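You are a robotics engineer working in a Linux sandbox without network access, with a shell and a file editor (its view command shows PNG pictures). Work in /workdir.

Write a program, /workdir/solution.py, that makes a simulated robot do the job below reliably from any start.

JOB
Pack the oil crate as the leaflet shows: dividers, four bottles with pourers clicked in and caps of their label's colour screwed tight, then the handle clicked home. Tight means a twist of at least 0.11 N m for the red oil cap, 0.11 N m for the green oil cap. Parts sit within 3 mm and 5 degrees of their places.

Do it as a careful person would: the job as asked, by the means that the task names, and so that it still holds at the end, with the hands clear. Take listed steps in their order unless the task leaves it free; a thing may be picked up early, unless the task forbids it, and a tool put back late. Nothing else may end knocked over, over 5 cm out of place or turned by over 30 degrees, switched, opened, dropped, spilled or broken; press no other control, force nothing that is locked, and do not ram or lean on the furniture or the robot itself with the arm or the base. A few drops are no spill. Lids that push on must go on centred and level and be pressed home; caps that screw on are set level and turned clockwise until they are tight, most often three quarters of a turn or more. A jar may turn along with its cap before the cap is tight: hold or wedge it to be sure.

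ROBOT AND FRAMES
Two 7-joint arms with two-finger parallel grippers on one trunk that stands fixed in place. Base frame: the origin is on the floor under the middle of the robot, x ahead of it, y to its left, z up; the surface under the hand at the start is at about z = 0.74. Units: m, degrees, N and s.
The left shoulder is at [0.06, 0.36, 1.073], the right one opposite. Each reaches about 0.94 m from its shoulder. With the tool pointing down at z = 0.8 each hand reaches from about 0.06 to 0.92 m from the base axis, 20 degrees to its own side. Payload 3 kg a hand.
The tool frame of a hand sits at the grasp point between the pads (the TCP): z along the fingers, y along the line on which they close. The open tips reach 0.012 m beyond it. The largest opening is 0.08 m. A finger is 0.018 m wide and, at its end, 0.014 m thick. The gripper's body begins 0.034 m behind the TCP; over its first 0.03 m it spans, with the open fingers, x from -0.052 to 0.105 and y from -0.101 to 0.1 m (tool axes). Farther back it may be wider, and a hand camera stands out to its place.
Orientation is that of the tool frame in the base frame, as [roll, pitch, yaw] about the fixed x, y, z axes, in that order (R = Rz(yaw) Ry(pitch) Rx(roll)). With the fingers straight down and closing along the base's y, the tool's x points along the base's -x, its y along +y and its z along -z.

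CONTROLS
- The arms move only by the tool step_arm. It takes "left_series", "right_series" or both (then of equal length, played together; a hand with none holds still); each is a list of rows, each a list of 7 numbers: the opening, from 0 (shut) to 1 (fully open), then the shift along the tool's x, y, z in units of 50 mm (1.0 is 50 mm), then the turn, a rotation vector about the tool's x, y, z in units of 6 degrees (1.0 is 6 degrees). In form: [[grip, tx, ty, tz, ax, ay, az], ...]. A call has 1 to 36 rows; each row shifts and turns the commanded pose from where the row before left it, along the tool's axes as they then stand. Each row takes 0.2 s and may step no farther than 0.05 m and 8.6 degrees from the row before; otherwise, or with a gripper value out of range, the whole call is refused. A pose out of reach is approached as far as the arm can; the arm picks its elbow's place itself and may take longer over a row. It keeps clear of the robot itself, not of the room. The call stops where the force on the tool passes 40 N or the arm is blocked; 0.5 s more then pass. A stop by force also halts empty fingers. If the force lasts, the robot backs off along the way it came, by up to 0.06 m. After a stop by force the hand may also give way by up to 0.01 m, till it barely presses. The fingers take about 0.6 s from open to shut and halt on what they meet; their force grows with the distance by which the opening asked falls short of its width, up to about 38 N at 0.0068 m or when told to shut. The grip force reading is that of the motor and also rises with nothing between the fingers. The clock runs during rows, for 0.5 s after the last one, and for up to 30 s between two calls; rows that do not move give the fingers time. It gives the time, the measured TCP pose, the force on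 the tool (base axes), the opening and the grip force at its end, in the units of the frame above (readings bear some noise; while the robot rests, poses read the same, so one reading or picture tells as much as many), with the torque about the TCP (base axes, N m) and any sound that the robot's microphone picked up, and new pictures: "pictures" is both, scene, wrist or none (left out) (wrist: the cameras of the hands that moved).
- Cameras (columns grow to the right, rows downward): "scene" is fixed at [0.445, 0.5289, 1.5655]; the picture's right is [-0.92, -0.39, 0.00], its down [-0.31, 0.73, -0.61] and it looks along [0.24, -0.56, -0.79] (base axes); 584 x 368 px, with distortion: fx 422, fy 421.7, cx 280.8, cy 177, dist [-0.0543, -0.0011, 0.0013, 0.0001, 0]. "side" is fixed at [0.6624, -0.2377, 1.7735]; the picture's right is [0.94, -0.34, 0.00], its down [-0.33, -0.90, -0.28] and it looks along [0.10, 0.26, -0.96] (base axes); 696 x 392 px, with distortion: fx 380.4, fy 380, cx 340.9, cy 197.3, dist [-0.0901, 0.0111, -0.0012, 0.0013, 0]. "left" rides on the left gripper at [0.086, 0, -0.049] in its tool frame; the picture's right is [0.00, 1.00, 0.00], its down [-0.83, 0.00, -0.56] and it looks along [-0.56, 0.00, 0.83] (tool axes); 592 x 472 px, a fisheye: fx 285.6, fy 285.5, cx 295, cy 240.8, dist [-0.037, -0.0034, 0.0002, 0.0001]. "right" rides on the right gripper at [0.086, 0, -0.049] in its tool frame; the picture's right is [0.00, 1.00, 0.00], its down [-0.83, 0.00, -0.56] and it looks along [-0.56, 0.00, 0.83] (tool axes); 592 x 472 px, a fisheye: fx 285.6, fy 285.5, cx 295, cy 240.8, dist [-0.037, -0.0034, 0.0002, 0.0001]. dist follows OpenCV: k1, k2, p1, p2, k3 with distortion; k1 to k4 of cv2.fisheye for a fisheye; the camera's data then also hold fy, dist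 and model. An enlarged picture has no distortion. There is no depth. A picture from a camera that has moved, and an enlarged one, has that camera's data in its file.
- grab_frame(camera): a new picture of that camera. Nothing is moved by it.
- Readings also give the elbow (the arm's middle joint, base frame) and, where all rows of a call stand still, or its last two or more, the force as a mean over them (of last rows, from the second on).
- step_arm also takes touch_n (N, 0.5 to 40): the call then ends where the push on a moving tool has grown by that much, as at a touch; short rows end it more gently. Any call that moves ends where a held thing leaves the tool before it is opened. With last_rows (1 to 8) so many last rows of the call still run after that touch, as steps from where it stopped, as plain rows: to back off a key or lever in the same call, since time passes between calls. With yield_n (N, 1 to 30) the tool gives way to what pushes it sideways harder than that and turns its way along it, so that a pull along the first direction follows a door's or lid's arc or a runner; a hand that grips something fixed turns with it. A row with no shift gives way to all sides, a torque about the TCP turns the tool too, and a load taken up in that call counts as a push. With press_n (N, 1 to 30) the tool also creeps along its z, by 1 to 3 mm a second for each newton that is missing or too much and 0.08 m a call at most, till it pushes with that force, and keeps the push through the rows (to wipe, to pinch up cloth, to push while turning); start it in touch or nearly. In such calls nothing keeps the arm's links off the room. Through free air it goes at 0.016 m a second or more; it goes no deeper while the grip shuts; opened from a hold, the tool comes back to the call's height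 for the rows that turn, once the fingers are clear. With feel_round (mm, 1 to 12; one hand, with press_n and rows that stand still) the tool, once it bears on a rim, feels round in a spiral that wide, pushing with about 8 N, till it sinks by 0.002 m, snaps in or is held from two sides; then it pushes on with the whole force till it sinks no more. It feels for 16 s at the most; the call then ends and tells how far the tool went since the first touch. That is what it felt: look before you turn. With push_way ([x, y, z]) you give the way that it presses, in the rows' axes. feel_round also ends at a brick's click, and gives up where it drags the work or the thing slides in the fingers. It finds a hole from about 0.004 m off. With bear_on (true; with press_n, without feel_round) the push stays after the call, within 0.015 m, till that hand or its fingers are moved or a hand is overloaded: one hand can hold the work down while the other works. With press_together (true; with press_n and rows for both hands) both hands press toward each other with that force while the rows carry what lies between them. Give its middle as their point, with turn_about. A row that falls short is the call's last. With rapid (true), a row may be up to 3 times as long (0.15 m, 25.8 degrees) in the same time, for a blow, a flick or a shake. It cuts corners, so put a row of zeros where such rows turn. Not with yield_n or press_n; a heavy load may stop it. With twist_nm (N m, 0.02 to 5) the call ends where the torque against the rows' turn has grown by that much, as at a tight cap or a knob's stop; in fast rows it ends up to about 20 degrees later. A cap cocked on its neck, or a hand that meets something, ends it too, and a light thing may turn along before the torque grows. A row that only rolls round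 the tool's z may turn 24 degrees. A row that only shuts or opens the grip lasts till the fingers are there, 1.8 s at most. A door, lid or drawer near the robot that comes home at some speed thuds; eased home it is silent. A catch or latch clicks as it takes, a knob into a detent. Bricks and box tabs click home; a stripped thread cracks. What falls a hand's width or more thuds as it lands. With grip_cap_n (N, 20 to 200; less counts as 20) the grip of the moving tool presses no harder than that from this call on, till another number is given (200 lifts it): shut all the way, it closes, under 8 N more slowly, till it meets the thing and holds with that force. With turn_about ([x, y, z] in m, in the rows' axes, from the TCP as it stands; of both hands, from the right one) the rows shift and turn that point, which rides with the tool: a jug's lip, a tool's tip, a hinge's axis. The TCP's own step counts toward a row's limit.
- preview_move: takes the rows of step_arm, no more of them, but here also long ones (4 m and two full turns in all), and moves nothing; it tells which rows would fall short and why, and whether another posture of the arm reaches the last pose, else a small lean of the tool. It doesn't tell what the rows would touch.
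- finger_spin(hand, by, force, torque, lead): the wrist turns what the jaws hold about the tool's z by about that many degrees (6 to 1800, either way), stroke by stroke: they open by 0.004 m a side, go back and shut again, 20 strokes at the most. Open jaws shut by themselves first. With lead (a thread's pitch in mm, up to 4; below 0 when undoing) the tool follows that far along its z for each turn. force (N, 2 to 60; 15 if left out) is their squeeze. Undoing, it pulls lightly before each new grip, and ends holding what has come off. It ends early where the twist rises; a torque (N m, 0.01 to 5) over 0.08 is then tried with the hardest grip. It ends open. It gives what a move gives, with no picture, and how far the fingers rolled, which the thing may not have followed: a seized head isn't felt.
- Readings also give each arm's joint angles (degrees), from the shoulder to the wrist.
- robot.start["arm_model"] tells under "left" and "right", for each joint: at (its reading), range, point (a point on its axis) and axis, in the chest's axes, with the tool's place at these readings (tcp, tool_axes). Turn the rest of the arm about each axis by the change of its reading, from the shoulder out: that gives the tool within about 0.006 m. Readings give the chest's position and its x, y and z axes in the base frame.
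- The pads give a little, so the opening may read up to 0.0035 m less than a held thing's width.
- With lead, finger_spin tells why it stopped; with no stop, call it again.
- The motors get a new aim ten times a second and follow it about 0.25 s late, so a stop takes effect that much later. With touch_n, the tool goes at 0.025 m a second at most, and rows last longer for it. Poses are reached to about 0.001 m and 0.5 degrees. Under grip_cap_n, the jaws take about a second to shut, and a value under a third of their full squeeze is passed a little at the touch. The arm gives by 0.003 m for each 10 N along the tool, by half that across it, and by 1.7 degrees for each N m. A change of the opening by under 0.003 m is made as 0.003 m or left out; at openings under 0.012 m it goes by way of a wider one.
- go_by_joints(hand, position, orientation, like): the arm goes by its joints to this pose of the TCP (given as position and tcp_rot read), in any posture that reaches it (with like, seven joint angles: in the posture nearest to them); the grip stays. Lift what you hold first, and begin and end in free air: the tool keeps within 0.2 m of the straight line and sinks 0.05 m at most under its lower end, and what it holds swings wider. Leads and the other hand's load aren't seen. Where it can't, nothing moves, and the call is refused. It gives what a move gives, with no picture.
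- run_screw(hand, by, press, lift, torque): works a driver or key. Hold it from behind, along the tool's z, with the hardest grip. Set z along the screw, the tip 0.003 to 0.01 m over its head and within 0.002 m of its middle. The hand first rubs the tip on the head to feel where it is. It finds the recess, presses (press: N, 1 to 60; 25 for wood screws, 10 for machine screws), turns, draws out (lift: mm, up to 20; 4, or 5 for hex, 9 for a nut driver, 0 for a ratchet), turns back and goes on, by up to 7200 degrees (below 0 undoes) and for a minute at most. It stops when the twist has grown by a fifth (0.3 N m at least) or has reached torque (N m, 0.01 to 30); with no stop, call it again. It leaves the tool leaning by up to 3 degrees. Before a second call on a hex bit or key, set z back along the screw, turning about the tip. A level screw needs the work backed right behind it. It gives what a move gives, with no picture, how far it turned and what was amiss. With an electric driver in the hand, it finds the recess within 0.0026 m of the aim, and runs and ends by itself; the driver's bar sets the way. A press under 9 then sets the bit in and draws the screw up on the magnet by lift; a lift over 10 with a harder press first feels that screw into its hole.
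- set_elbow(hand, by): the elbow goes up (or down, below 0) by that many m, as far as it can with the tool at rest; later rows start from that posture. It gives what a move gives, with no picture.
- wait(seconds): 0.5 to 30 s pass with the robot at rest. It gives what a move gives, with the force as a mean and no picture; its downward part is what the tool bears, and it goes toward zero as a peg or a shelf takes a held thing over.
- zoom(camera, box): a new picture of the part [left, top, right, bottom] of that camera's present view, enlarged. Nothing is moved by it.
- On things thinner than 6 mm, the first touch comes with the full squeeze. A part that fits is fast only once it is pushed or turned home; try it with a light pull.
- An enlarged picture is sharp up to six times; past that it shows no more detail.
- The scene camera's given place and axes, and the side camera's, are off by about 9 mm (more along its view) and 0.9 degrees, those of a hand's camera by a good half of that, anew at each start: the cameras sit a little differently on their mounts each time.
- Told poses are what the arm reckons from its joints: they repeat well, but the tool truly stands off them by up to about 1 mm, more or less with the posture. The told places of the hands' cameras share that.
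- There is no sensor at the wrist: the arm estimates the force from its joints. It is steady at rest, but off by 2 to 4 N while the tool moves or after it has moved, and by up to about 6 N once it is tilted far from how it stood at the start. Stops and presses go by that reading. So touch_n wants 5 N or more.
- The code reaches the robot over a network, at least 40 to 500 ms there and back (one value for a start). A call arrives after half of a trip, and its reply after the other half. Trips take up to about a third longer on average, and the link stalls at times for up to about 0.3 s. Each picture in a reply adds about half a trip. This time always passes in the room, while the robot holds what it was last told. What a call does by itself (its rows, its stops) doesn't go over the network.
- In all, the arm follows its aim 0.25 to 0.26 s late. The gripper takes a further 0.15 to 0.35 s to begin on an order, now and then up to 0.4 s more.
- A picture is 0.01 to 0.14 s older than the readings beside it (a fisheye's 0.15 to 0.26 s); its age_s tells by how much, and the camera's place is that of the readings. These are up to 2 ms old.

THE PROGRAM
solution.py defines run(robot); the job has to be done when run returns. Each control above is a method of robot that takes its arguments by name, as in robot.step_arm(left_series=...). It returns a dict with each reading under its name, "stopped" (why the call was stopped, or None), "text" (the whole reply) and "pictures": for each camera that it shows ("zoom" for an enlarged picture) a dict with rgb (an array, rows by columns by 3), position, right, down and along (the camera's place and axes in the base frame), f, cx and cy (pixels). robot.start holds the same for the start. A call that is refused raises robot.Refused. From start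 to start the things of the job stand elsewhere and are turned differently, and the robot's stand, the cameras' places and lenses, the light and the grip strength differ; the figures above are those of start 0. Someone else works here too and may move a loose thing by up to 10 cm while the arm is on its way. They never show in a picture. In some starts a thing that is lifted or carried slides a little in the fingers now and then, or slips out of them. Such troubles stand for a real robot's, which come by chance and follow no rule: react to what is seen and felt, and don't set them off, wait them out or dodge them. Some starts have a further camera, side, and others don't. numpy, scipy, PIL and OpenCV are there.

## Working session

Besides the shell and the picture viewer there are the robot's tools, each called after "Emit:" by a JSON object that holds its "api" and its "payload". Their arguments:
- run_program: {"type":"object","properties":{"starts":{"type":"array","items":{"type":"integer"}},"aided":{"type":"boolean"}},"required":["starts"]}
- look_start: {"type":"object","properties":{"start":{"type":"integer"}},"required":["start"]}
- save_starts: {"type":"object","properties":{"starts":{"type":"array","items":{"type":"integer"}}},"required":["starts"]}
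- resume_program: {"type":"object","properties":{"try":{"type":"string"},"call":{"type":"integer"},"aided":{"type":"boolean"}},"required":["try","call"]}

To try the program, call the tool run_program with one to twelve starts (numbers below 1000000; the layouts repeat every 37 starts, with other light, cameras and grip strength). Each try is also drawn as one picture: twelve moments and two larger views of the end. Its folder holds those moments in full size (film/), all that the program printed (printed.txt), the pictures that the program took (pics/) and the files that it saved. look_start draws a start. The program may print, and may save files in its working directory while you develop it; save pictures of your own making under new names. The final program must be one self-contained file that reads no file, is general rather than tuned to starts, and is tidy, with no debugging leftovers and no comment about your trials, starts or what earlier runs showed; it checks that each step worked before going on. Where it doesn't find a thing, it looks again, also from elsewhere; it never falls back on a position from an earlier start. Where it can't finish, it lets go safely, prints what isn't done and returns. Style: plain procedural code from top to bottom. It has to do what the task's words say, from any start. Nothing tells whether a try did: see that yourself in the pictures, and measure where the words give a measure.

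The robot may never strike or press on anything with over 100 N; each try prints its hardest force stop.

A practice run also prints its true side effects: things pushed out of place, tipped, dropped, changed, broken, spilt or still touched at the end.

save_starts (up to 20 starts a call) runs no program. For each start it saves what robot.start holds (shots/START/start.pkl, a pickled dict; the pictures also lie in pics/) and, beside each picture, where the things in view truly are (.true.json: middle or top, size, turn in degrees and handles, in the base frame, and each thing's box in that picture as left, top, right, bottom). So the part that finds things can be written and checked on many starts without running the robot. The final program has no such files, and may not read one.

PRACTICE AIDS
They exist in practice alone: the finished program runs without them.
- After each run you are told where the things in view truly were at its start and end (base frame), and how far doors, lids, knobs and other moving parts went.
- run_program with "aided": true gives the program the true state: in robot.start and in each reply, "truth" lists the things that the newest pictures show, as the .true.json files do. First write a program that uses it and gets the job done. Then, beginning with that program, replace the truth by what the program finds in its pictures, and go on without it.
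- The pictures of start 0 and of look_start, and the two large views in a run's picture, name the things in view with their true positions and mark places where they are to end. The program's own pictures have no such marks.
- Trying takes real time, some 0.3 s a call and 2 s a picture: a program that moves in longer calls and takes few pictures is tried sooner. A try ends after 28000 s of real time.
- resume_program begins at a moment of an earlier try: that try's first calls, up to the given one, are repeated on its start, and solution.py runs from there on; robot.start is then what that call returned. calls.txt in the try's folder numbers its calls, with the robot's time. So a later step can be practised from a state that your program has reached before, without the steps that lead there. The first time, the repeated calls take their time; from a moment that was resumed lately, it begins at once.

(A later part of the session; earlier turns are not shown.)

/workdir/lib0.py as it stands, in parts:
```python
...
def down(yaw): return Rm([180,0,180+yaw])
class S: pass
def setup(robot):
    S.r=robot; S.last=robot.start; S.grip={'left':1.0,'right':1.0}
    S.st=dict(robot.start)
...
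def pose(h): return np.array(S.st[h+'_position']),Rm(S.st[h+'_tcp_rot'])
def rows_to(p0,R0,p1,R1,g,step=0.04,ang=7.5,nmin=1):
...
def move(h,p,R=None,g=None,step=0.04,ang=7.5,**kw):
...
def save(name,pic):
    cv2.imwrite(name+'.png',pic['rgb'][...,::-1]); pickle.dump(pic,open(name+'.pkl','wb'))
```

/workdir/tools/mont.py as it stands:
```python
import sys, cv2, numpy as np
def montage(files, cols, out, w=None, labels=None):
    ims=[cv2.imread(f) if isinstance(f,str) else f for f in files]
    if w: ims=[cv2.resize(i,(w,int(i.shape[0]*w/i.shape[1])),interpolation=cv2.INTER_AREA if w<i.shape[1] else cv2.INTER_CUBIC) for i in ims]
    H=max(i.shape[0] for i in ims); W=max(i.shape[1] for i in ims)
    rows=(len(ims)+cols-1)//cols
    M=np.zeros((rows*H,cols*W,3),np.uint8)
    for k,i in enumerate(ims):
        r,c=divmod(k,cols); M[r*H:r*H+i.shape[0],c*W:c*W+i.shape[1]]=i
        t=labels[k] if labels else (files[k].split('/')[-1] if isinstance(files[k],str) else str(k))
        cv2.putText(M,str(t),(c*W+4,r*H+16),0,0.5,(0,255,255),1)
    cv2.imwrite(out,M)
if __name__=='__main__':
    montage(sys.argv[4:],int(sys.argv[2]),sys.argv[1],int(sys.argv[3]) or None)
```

View /workdir/runs/003_start0/pics/006_zoom.png

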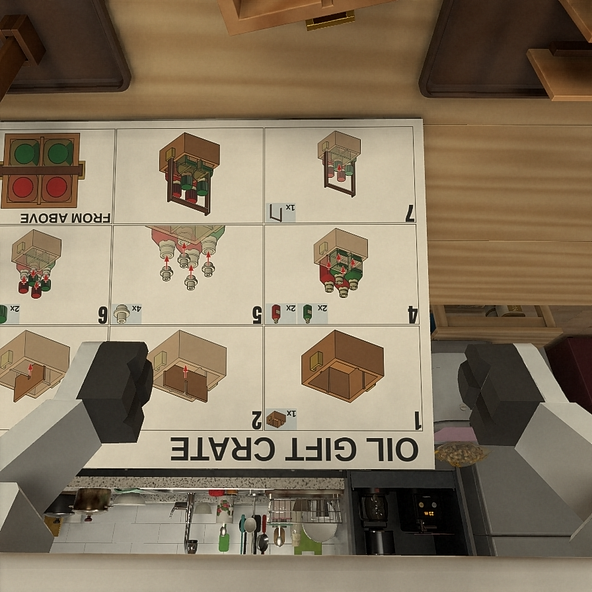

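View /workdir/runs/003_start0/pics/005_left.png

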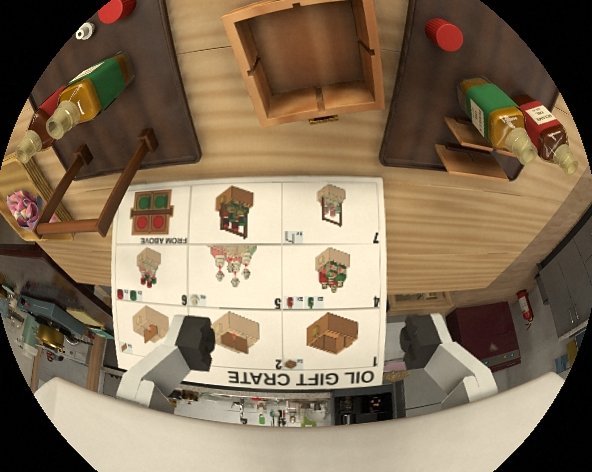

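View /workdir/runs/003_start0/pics/013_zoom.png

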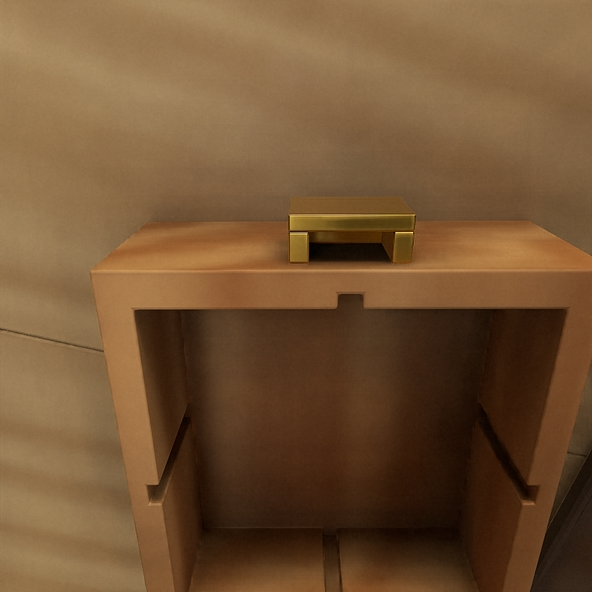

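View /workdir/runs/003_start0/film.png

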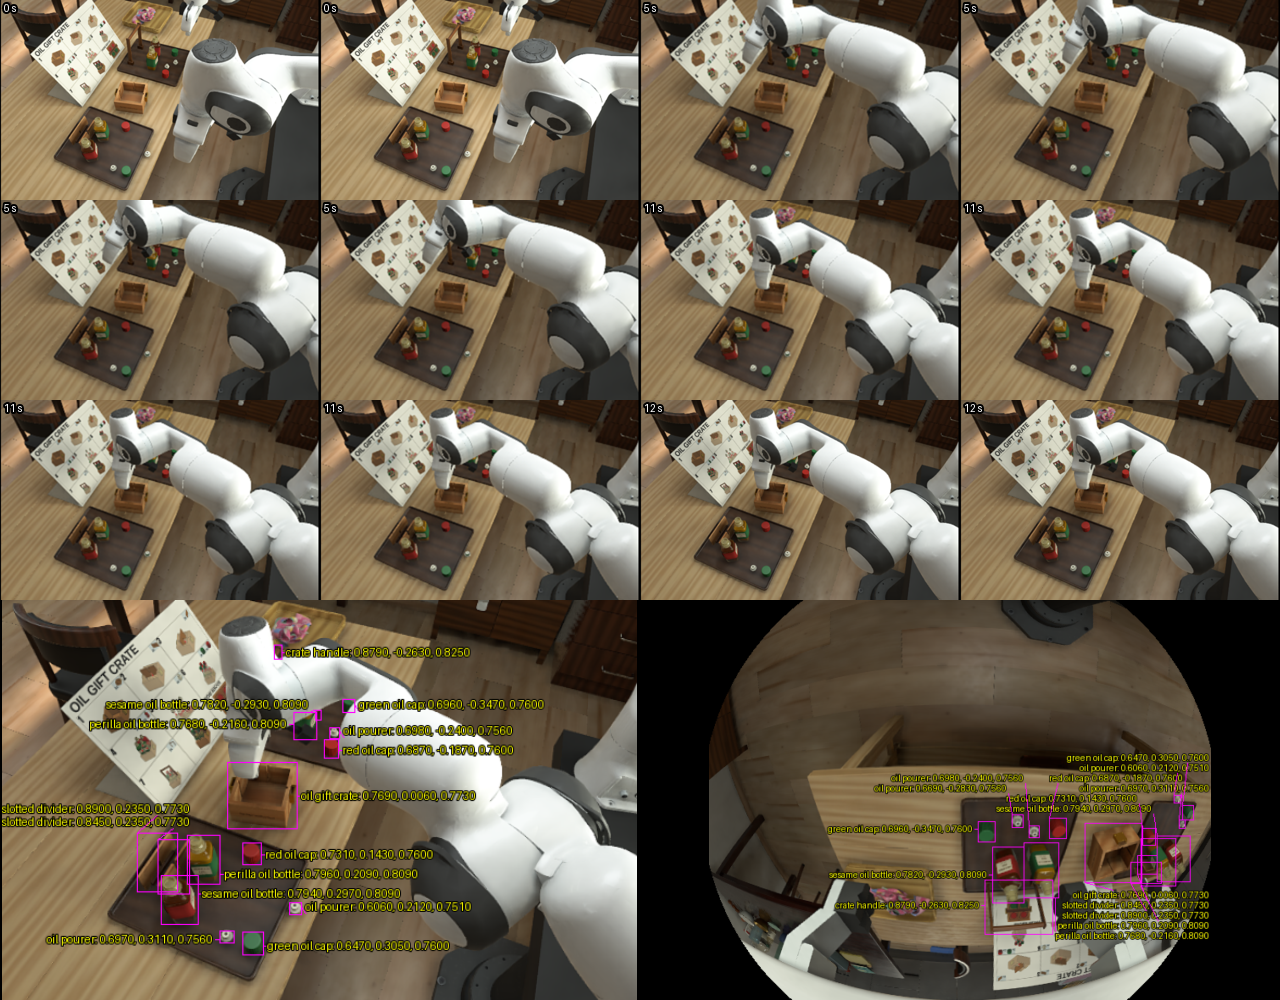

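```bash
cd /workdir; cat >> lib0.py <<'E'
def project(pic,P):
    P=np.atleast_2d(np.array(P,float)); d=P-pic['position']
    x,y,z=d@pic['right'],d@pic['down'],d@pic['along']
    if pic.get('model')=='fisheye':
        r=np.hypot(x,y)+1e-12;th=np.arctan2(r,z);k=pic['dist']
        td=th*(1+k[0]*th**2+k[1]*th**4+k[2]*th**6+k[3]*th**8)
        u,v=x/r*td,y/r*td
    else:
        u,v=x/z,y/z
        if 'dist' in pic:
            k=pic['dist'];r2=u*u+v*v;s=1+k[0]*r2+k[1]*r2**2+k[4]*r2**3
            u,v=u*s+2*k[2]*u*v+k[3]*(r2+2*u*u),v*s+k[2]*(r2+2*v*v)+2*k[3]*u*v
    return np.stack([pic['cx']+pic['f']*u,pic['cy']+pic.get('fy',pic['f'])*v],-1)
def zoom_at(h,P,half,name=None,pic=None):
    if pic is None: pic=S.r.grab_frame(camera=h)['pictures'][h]
    u,v=project(pic,P)[0]
    z=S.r.zoom(camera=h,box=[int(u-half),int(v-half),int(u+half),int(v+half)])['pictures']['zoom']
    if name: save(name,z)
    return z
E
cat lib0.py > solution.py; cat >> solution.py <<'E'
def run(robot):
    setup(robot)
    move('right',[0.45,-0.4,1.1],down(0))
    r=move('left',[0.80,0.0,1.02],Rot.from_euler('y',-20,degrees=True).as_matrix()@down(0))
    k=0
    for y,h in ((0.0,'left'),(-0.12,'left')):
        r=move('left',[0.84,y,1.0],Rot.from_euler('y',-20,degrees=True).as_matrix()@down(0))
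        save(f'leaf{k}',robot.grab_frame(camera='left')['pictures']['left']);k+=1
        for box in ([170,140,300,270],[280,140,410,270],[170,250,300,380],[280,250,410,380]):
            save(f'leaf{k}',robot.zoom(camera='left',box=box)['pictures']['zoom']);k+=1
    move('left',[0.7,0.2,1.05],down(0))
    move('left',[0.80,0.235,0.96],down(0))
    pic=robot.grab_frame(camera='left')['pictures']['left'];save('l0',pic)
    zoom_at('left',[0.865,0.235,0.78],70,'div',pic)
    zoom_at('left',[0.796,0.209,0.82],70,'bot',pic)
    move('left',[0.72,0.3,0.96],down(0))
    move('left',[0.70,0.31,0.85],down(0))
    pic=robot.grab_frame(camera='left')['pictures']['left'];save('l1',pic)
    zoom_at('left',[0.697,0.311,0.756],40,'pour',pic)
    zoom_at('left',[0.647,0.305,0.756],55,'cap',pic)
    zoom_at('left',[0.794,0.297,0.82],100,'bot2',pic)
    move('left',[0.5,0.3,1.05],down(0))
    move('right',[0.80,-0.263,0.98],down(0))
    pic=robot.grab_frame(camera='right')['pictures']['right'];save('r0',pic)
    zoom_at('right',[0.879,-0.263,0.83],110,'han',pic)
    zoom_at('right',[0.879,-0.20,0.76],30,'han1',pic)
    move('right',[0.84,-0.263,0.98],down(70))
    pic=robot.grab_frame(camera='right')['pictures']['right'];save('r1',pic)
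    zoom_at('right',[0.879,-0.263,0.83],110,'han2',pic)
    zoom_at('right',[0.879,-0.20,0.76],30,'han3',pic)
E
```

```text
(no output)
```

Emit:
{"api": "run_program", "payload": {"starts": [0], "aided": true}}

```text
start 0: the program crashed; ended at 23 s after 25 calls; force stops 0; side effects: none; picture: runs/004_start0/film.png
truly, at the start (base frame, m): oil gift crate middle [0.769, 0.006, 0.773], turned 13.0 degrees; slotted divider middle [0.845, 0.235, 0.773], turned -90.0 degrees; slotted divider middle [0.89, 0.235, 0.773], turned -90.0 degrees; sesame oil bottle middle [0.794, 0.297, 0.809], turned -57.0 degrees; sesame oil bottle middle [0.782, -0.293, 0.809], turned -61.0 degrees; perilla oil bottle middle [0.796, 0.209, 0.809], turned 26.0 degrees; perilla oil bottle middle [0.768, -0.216, 0.809], turned -88.0 degrees; oil pourer middle [0.697, 0.311, 0.756], turned 63.0 degrees; red oil cap middle [0.731, 0.143, 0.76], turned -2.0 degrees; oil pourer middle [0.669, -0.283, 0.756], turned 30.0 degrees; red oil cap middle [0.687, -0.187, 0.76], turned 29.0 degrees; oil pourer middle [0.606, 0.212, 0.751], turned 109.0 degrees; green oil cap middle [0.647, 0.305, 0.76], turned -5.0 degrees; oil pourer middle [0.698, -0.24, 0.756], turned -88.0 degrees; green oil cap middle [0.696, -0.347, 0.76], turned 168.0 degrees; crate handle middle [0.879, -0.263, 0.825], turned -88.0 degrees
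truly, at the end (base frame, m): oil gift crate middle [0.769, 0.006, 0.773], turned 13.0 degrees; slotted divider middle [0.845, 0.235, 0.773], turned -90.0 degrees; slotted divider middle [0.89, 0.235, 0.773], turned -90.0 degrees; sesame oil bottle middle [0.794, 0.297, 0.809], turned -57.0 degrees; sesame oil bottle middle [0.782, -0.293, 0.809], turned -61.0 degrees; perilla oil bottle middle [0.796, 0.209, 0.809], turned 26.0 degrees; perilla oil bottle middle [0.768, -0.216, 0.809], turned -88.0 degrees; oil pourer middle [0.697, 0.311, 0.756], turned 63.0 degrees; red oil cap middle [0.731, 0.143, 0.76], turned -2.0 degrees; oil pourer middle [0.669, -0.283, 0.756], turned 30.0 degrees; red oil cap middle [0.687, -0.187, 0.76], turned 29.0 degrees; oil pourer middle [0.606, 0.212, 0.751], turned 109.0 degrees; green oil cap middle [0.647, 0.305, 0.76], turned -5.0 degrees; oil pourer middle [0.698, -0.24, 0.756], turned -88.0 degrees; green oil cap middle [0.696, -0.347, 0.76], turned 168.0 degrees; crate handle middle [0.879, -0.263, 0.825], turned -88.0 degrees
Traceback (most recent call last):
  File "solution.py", line 81, in run
    zoom_at('left',[0.794,0.297,0.82],100,'bot2',pic)
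    ~~~~~~~^^^^^^^^^^^^^^^^^^^^^^^^^^^^^^^^^^^^^^^^^^
  File "solution.py", line 58, in zoom_at
    z=S.r.zoom(camera=h,box=[int(u-half),int(v-half),int(u+half),int(v+half)])['pictures']['zoom']
      ~~~~~~~~^^^^^^^^^^^^^^^^^^^^^^^^^^^^^^^^^^^^^^^^^^^^^^^^^^^^^^^^^^^^^^^^
Refused: 498 is not a number from 0 to 472
```

```bash
cd /workdir; ls runs/004_start0; python3 -c "
import sys; sys.path.insert(0,'tools')
from mont import *
d='runs/004_start0/'
R=lambda f: cv2.rotate(cv2.imread(d+f+'.png'),cv2.ROTATE_180)
montage([R(f'leaf{i}') for i in (4,3,9,8,2,1,7,6)],4,'view/a.png',480)
montage([d+f+'.png' for f in ('l0','div','bot','l1','pour','cap')],3,'view/b.png',592)
"
```

```text
bot.pkl
bot.png
calls.txt
cap.pkl
cap.png
div.pkl
div.png
film
film.png
l0.pkl
l0.png
l1.pkl
l1.png
leaf0.pkl
leaf0.png
leaf1.pkl
leaf1.png
leaf2.pkl
leaf2.png
leaf3.pkl
leaf3.png
leaf4.pkl
leaf4.png
leaf5.pkl
leaf5.png
leaf6.pkl
leaf6.png
leaf7.pkl
leaf7.png
leaf8.pkl
leaf8.png
leaf9.pkl
leaf9.png
pics
pour.pkl
pour.png
printed.txt
solution.py
```

View /workdir/view/a.png

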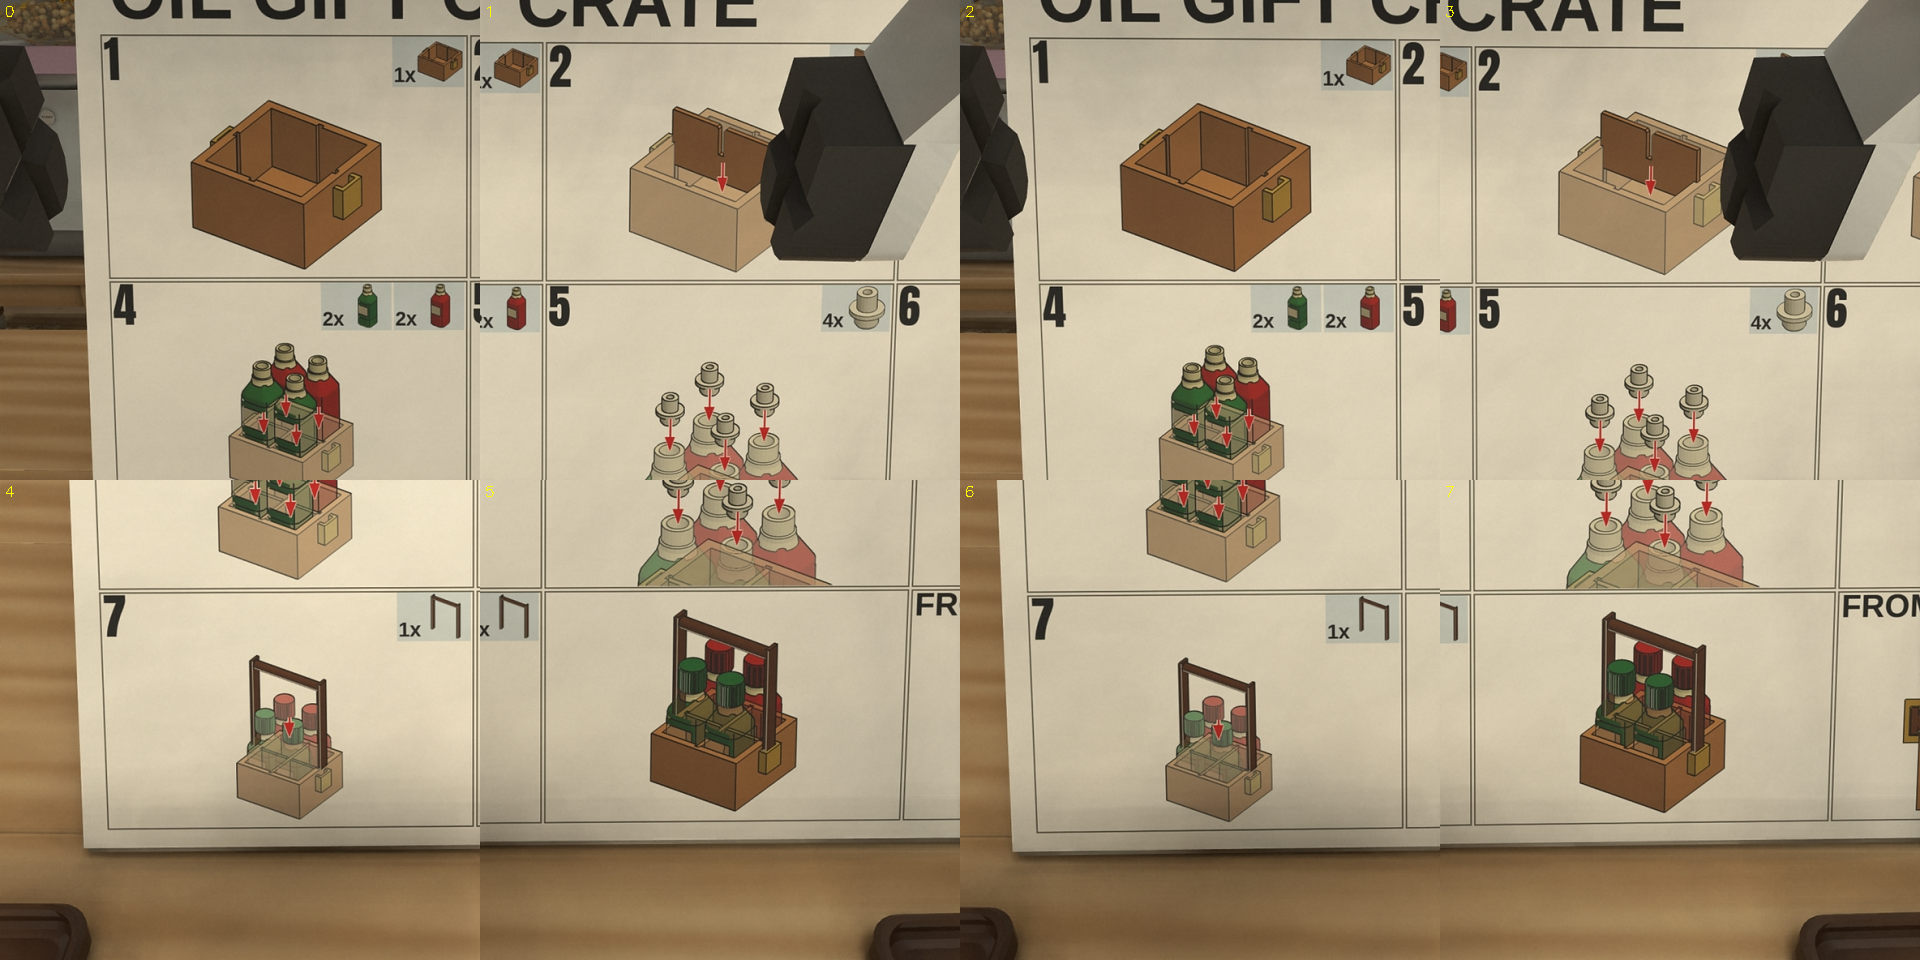

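View /workdir/view/b.png

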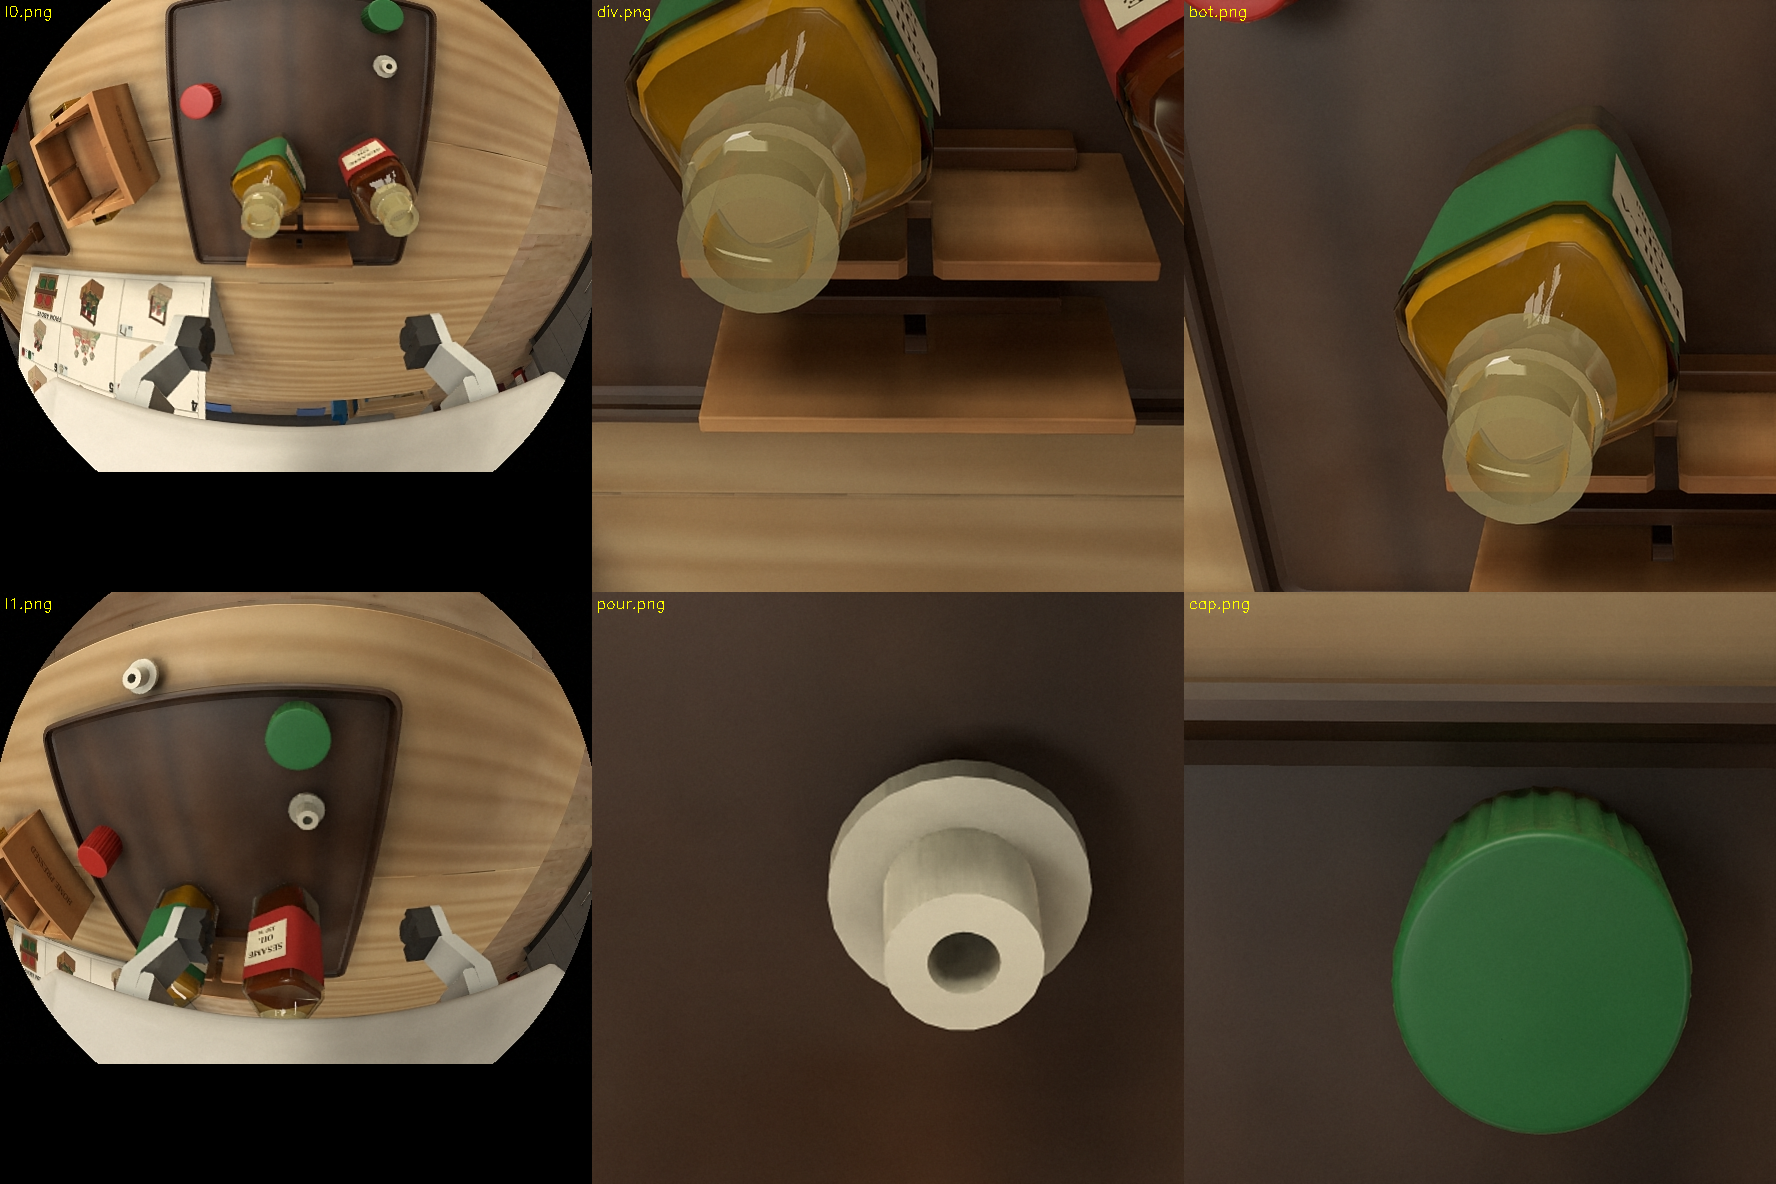

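```bash
cd /workdir; python3 - <<'E'
s=open('lib0.py').read()
s=s.replace("""    z=S.r.zoom(camera=h,box=""","""    H,W=pic['rgb'].shape[:2];u=np.clip(u,half,W-half);v=np.clip(v,half,H-half)
    z=S.r.zoom(camera=h,box=""")
s+='''
def lean(deg,yaw=0,az=0):
    return Rot.from_rotvec(np.radians(deg)*np.array([np.sin(np.radians(az)),-np.cos(np.radians(az)),0])).as_matrix()@down(yaw)
def things(name,T=None):
    return [t for t in (T or S.T) if name in t['name']]
def alltruth(r):
    t=r['truth']
    return t['things'] if isinstance(t,dict) else t
'''
open('lib0.py','w').write(s)
E
cat lib0.py > solution.py; cat >> solution.py <<'E'
def run(robot):
    setup(robot)
    print(type(robot.start['truth']), str(robot.start['truth'])[:1500])
    S.T=alltruth(robot.start)
    H=np.array(things('handle')[0]['centre'])
    move('left',[0.45,0.4,1.1],down(0))
    o=np.array([H[0]-0.88,H[1]+0.275,0])
    r=move('right',o+[0.85,-0.1,1.0],lean(20))
    pic=robot.grab_frame(camera='right')['pictures']['right'];save('r',pic)
    k=0
    for box in ([180,150,250,220],[260,150,330,220],[180,210,250,280],[340,210,410,280],[200,270,280,350]):
        save(f'leaf{k}',robot.zoom(camera='right',box=box)['pictures']['zoom']);k+=1
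    move('right',o+[0.80,-0.263,0.98],down(0))
    pic=robot.grab_frame(camera='right')['pictures']['right'];save('r0',pic)
    zoom_at('right',H,110,'han',pic)
    zoom_at('right',H+[0,0.063,-0.065],30,'han1',pic)
    move('right',o+[0.83,-0.263,0.98],down(70))
    pic=robot.grab_frame(camera='right')['pictures']['right'];save('r1',pic)
    zoom_at('right',H,110,'han2',pic)
    zoom_at('right',H+[0,0.063,-0.065],30,'han3',pic)
    for x in (0.85,0.86,0.865,0.87,0.88):
        p,R=pose('right')
        print(x,robot.preview_move(right_series=rows_to(p,R,np.array([x,-0.36,0.866]),down(0),1,1,90))['text'])
E
```

```text
(no output)
```

Emit:
{"api": "run_program", "payload": {"starts": [0,5], "aided": true}}

```text
start 0: the program ran to its end; ended at 15 s after 21 calls; force stops 0; side effects: none; picture: runs/005_start0/film.png
truly, at the start (base frame, m): oil gift crate middle [0.769, 0.006, 0.773], turned 13.0 degrees; slotted divider middle [0.845, 0.235, 0.773], turned -90.0 degrees; slotted divider middle [0.89, 0.235, 0.773], turned -90.0 degrees; sesame oil bottle middle [0.794, 0.297, 0.809], turned -57.0 degrees; sesame oil bottle middle [0.782, -0.293, 0.809], turned -61.0 degrees; perilla oil bottle middle [0.796, 0.209, 0.809], turned 26.0 degrees; perilla oil bottle middle [0.768, -0.216, 0.809], turned -88.0 degrees; oil pourer middle [0.697, 0.311, 0.756], turned 63.0 degrees; red oil cap middle [0.731, 0.143, 0.76], turned -2.0 degrees; oil pourer middle [0.669, -0.283, 0.756], turned 30.0 degrees; red oil cap middle [0.687, -0.187, 0.76], turned 29.0 degrees; oil pourer middle [0.606, 0.212, 0.751], turned 109.0 degrees; green oil cap middle [0.647, 0.305, 0.76], turned -5.0 degrees; oil pourer middle [0.698, -0.24, 0.756],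 turned -88.0 degrees; green oil cap middle [0.696, -0.347, 0.76], turned 168.0 degrees; crate handle middle [0.879, -0.263, 0.825], turned -88.0 degrees
truly, at the end (base frame, m): oil gift crate middle [0.769, 0.006, 0.773], turned 13.0 degrees; slotted divider middle [0.845, 0.235, 0.773], turned -90.0 degrees; slotted divider middle [0.89, 0.235, 0.773], turned -90.0 degrees; sesame oil bottle middle [0.794, 0.297, 0.809], turned -57.0 degrees; sesame oil bottle middle [0.782, -0.293, 0.809], turned -61.0 degrees; perilla oil bottle middle [0.796, 0.209, 0.809], turned 26.0 degrees; perilla oil bottle middle [0.768, -0.216, 0.809], turned -88.0 degrees; oil pourer middle [0.697, 0.311, 0.756], turned 63.0 degrees; red oil cap middle [0.731, 0.143, 0.76], turned -2.0 degrees; oil pourer middle [0.669, -0.283, 0.756], turned 30.0 degrees; red oil cap middle [0.687, -0.187, 0.76], turned 29.0 degrees; oil pourer middle [0.606, 0.212, 0.751], turned 109.0 degrees; green oil cap middle [0.647, 0.305, 0.76], turned -5.0 degrees; oil pourer middle [0.698, -0.24, 0.756], turned -88.0 degrees; green oil cap middle [0.696, -0.347, 0.76], turned 168.0 degrees; crate handle middle [0.879, -0.263, 0.825], turned -88.0 degrees
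<class 'list'> [{'name': 'oil gift crate', 'centre': [0.769, 0.006, 0.773], 'size': [0.141, 0.12, 0.066], 'yaw': 13.0, 'tilt': 0, 'foot_top_z': [0.74, 0.806]}, {'name': 'slotted divider', 'centre': [0.845, 0.235, 0.773], 'size': [0.108, 0.005, 0.056], 'yaw': -90.0, 'tilt': 0, 'foot_top_z': [0.745, 0.801]}, {'name': 'slotted divider', 'centre': [0.89, 0.235, 0.773], 'size': [0.108, 0.005, 0.056], 'yaw': -90.0, 'tilt': 180, 'foot_top_z': [0.745, 0.801]}, {'name': 'sesame oil bottle', 'centre': [0.794, 0.297, 0.809], 'size': [0.047, 0.047, 0.128], 'yaw': -57.0, 'tilt': 0, 'foot_top_z': [0.745, 0.873]}, {'name': 'sesame oil bottle', 'centre': [0.782, -0.293, 0.809], 'size': [0.047, 0.047, 0.128], 'yaw': -61.0, 'tilt': 0, 'foot_top_z': [0.745, 0.873]}, {'name': 'perilla oil bottle', 'centre': [0.796, 0.209, 0.809], 'size': [0.047, 0.047, 0.128], 'yaw': 26.0, 'tilt': 0, 'foot_top_z': [0.745, 0.873]}, {'name': 'perilla oil bottle', 'centre': [0.768, -0.216, 0.809], 'size': [0.047, 0.047, 0.128], 'yaw': -88.0, 'tilt': 0, 'foot_top_z': [0.745, 0.873]}, {'name': 'oil pourer', 'centre': [0.697, 0.311, 0.756], 'size': [0.022, 0.022, 0.023], 'yaw': 63.0, 'tilt': 0, 'foot_top_z': [0.745, 0.768]}, {'name': 'red oil cap', 'centre': [0.731, 0.143, 0.76], 'size': [0.032, 0.032, 0.03], 'yaw': -2.0, 'tilt': 0, 'foot_top_z': [0.745, 0.775]}, {'name': 'oil pourer', 'centre': [0.669, -0.283, 0.756], 'size': [0.022, 0.022, 0.023], 'yaw': 30.0, 'tilt': 0, 'foot_top_z': [0.745, 0.768]}, {'name': 'red oil cap', 'cent
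0.85 every row is in reach
0.86 every row is in reach
0.865 every row is in reach
0.87 every row is in reach
0.88 right hand would fall short: row 1 (row 1: the arm is stretched; short by 0.037 m and 16.0 degrees; no clear posture reaches the last pose from here; it does with the tool turned by [0.0, -30.0, 0.0] degrees about the base axes)

start 5: the program ran to its end; ended at 16 s after 21 calls; force stops 0; side effects: none; picture: runs/005_start5/film.png
truly, at the start (base frame, m): oil gift crate middle [0.642, 0.004, 0.773], turned 103.0 degrees; slotted divider middle [0.695, 0.285, 0.773], turned -90.0 degrees; slotted divider middle [0.74, 0.285, 0.773], turned -90.0 degrees; sesame oil bottle middle [0.625, 0.319, 0.809], turned 6.0 degrees; sesame oil bottle middle [0.627, -0.287, 0.809], turned 3.0 degrees; perilla oil bottle middle [0.62, 0.194, 0.809], turned 68.0 degrees; perilla oil bottle middle [0.654, -0.205, 0.809], turned 116.0 degrees; oil pourer middle [0.562, 0.344, 0.756], turned -45.0 degrees; red oil cap middle [0.537, 0.214, 0.76], turned -124.0 degrees; oil pourer middle [0.55, -0.253, 0.756], turned -90.0 degrees; red oil cap middle [0.52, -0.14, 0.76], turned -90.0 degrees; oil pourer middle [0.447, 0.242, 0.751], turned -63.0 degrees; green oil cap middle [0.496, 0.303, 0.76], turned 27.0 degrees; oil pourer middle [0.582, -0.184, 0.756], turned 25.0 degrees; green oil cap middle [0.492, -0.252, 0.76], turned -33.0 degrees; crate handle middle [0.73, -0.225, 0.825], turned -90.0 degrees
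truly, at the end (base frame, m): oil gift crate middle [0.642, 0.004, 0.773], turned 103.0 degrees; slotted divider middle [0.695, 0.285, 0.773], turned -90.0 degrees; slotted divider middle [0.74, 0.285, 0.773], turned -90.0 degrees; sesame oil bottle middle [0.625, 0.319, 0.809], turned 6.0 degrees; sesame oil bottle middle [0.627, -0.287, 0.809], turned 3.0 degrees; perilla oil bottle middle [0.62, 0.194, 0.809], turned 68.0 degrees; perilla oil bottle middle [0.654, -0.205, 0.809], turned 116.0 degrees; oil pourer middle [0.562, 0.344, 0.756], turned -45.0 degrees; red oil cap middle [0.537, 0.214, 0.76], turned -124.0 degrees; oil pourer middle [0.55, -0.253, 0.756], turned -90.0 degrees; red oil cap middle [0.52, -0.14, 0.76], turned -90.0 degrees; oil pourer middle [0.447, 0.242, 0.751], turned -63.0 degrees; green oil cap middle [0.496, 0.303, 0.76], turned 27.0 degrees; oil pourer middle [0.582, -0.184, 0.756], turned 25.0 degrees; green oil cap middle [0.492, -0.252, 0.76], turned -33.0 degrees; crate handle middle [0.73, -0.225, 0.825], turned -90.0 degrees
<class 'list'> [{'name': 'oil gift crate', 'centre': [0.642, 0.004, 0.773], 'size': [0.141, 0.12, 0.066], 'yaw': 103.0, 'tilt': 0, 'foot_top_z': [0.74, 0.806]}, {'name': 'slotted divider', 'centre': [0.695, 0.285, 0.773], 'size': [0.108, 0.005, 0.056], 'yaw': -90.0, 'tilt': 0, 'foot_top_z': [0.745, 0.801]}, {'name': 'slotted divider', 'centre': [0.74, 0.285, 0.773], 'size': [0.108, 0.005, 0.056], 'yaw': -90.0, 'tilt': 180, 'foot_top_z': [0.745, 0.801]}, {'name': 'sesame oil bottle', 'centre': [0.625, 0.319, 0.809], 'size': [0.047, 0.047, 0.128], 'yaw': 6.0, 'tilt': 0, 'foot_top_z': [0.745, 0.873]}, {'name': 'sesame oil bottle', 'centre': [0.627, -0.287, 0.809], 'size': [0.047, 0.047, 0.128], 'yaw': 3.0, 'tilt':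 0, 'foot_top_z': [0.745, 0.873]}, {'name': 'perilla oil bottle', 'centre': [0.62, 0.194, 0.809], 'size': [0.047, 0.047, 0.128], 'yaw': 68.0, 'tilt': 0, 'foot_top_z': [0.745, 0.873]}, {'name': 'perilla oil bottle', 'centre': [0.654, -0.205, 0.809], 'size': [0.047, 0.047, 0.128], 'yaw': 116.0, 'tilt': 0, 'foot_top_z': [0.745, 0.873]}, {'name': 'oil pourer', 'centre': [0.562, 0.344, 0.756], 'size': [0.022, 0.022, 0.023], 'yaw': -45.0, 'tilt': 0, 'foot_top_z': [0.745, 0.768]}, {'name': 'red oil cap', 'centre': [0.537, 0.214, 0.76], 'size': [0.032, 0.032, 0.03], 'yaw': -124.0, 'tilt': 0, 'foot_top_z': [0.745, 0.775]}, {'name': 'oil pourer', 'centre': [0.55, -0.253, 0.756], 'size': [0.022, 0.022, 0.023], 'yaw': -90.0, 'tilt': 0, 'foot_top_z': [0.745, 0.768]}, {'name': 'red oil cap', 'centr
0.85 every row is in reach
0.86 every row is in reach
0.865 every row is in reach
0.87 every row is in reach
0.88 right hand would fall short: row 1 (row 1: the arm is stretched; short by 0.017 m and 4.0 degrees; no clear posture reaches the last pose from here; it does with the tool turned by [21.0, -21.0, 0.0] degrees about the base axes)
```

```bash
cd /workdir; python3 -c "
import sys; sys.path.insert(0,'tools')
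from mont import *
R=lambda d,f: cv2.rotate(cv2.imread(d+f+'.png'),cv2.ROTATE_180)
a='runs/005_start0/';b='runs/005_start5/'
montage([R(a,f) for f in ('r','leaf0','leaf1','leaf2','leaf3','leaf4')]+[R(b,f) for f in ('leaf0','leaf1','leaf2')],3,'view/a.png',592)
montage([b+f+'.png' for f in ('r0','han','han1','r1','han2','han3')],3,'view/b.png',592)
"
```

```text
(no output)
```

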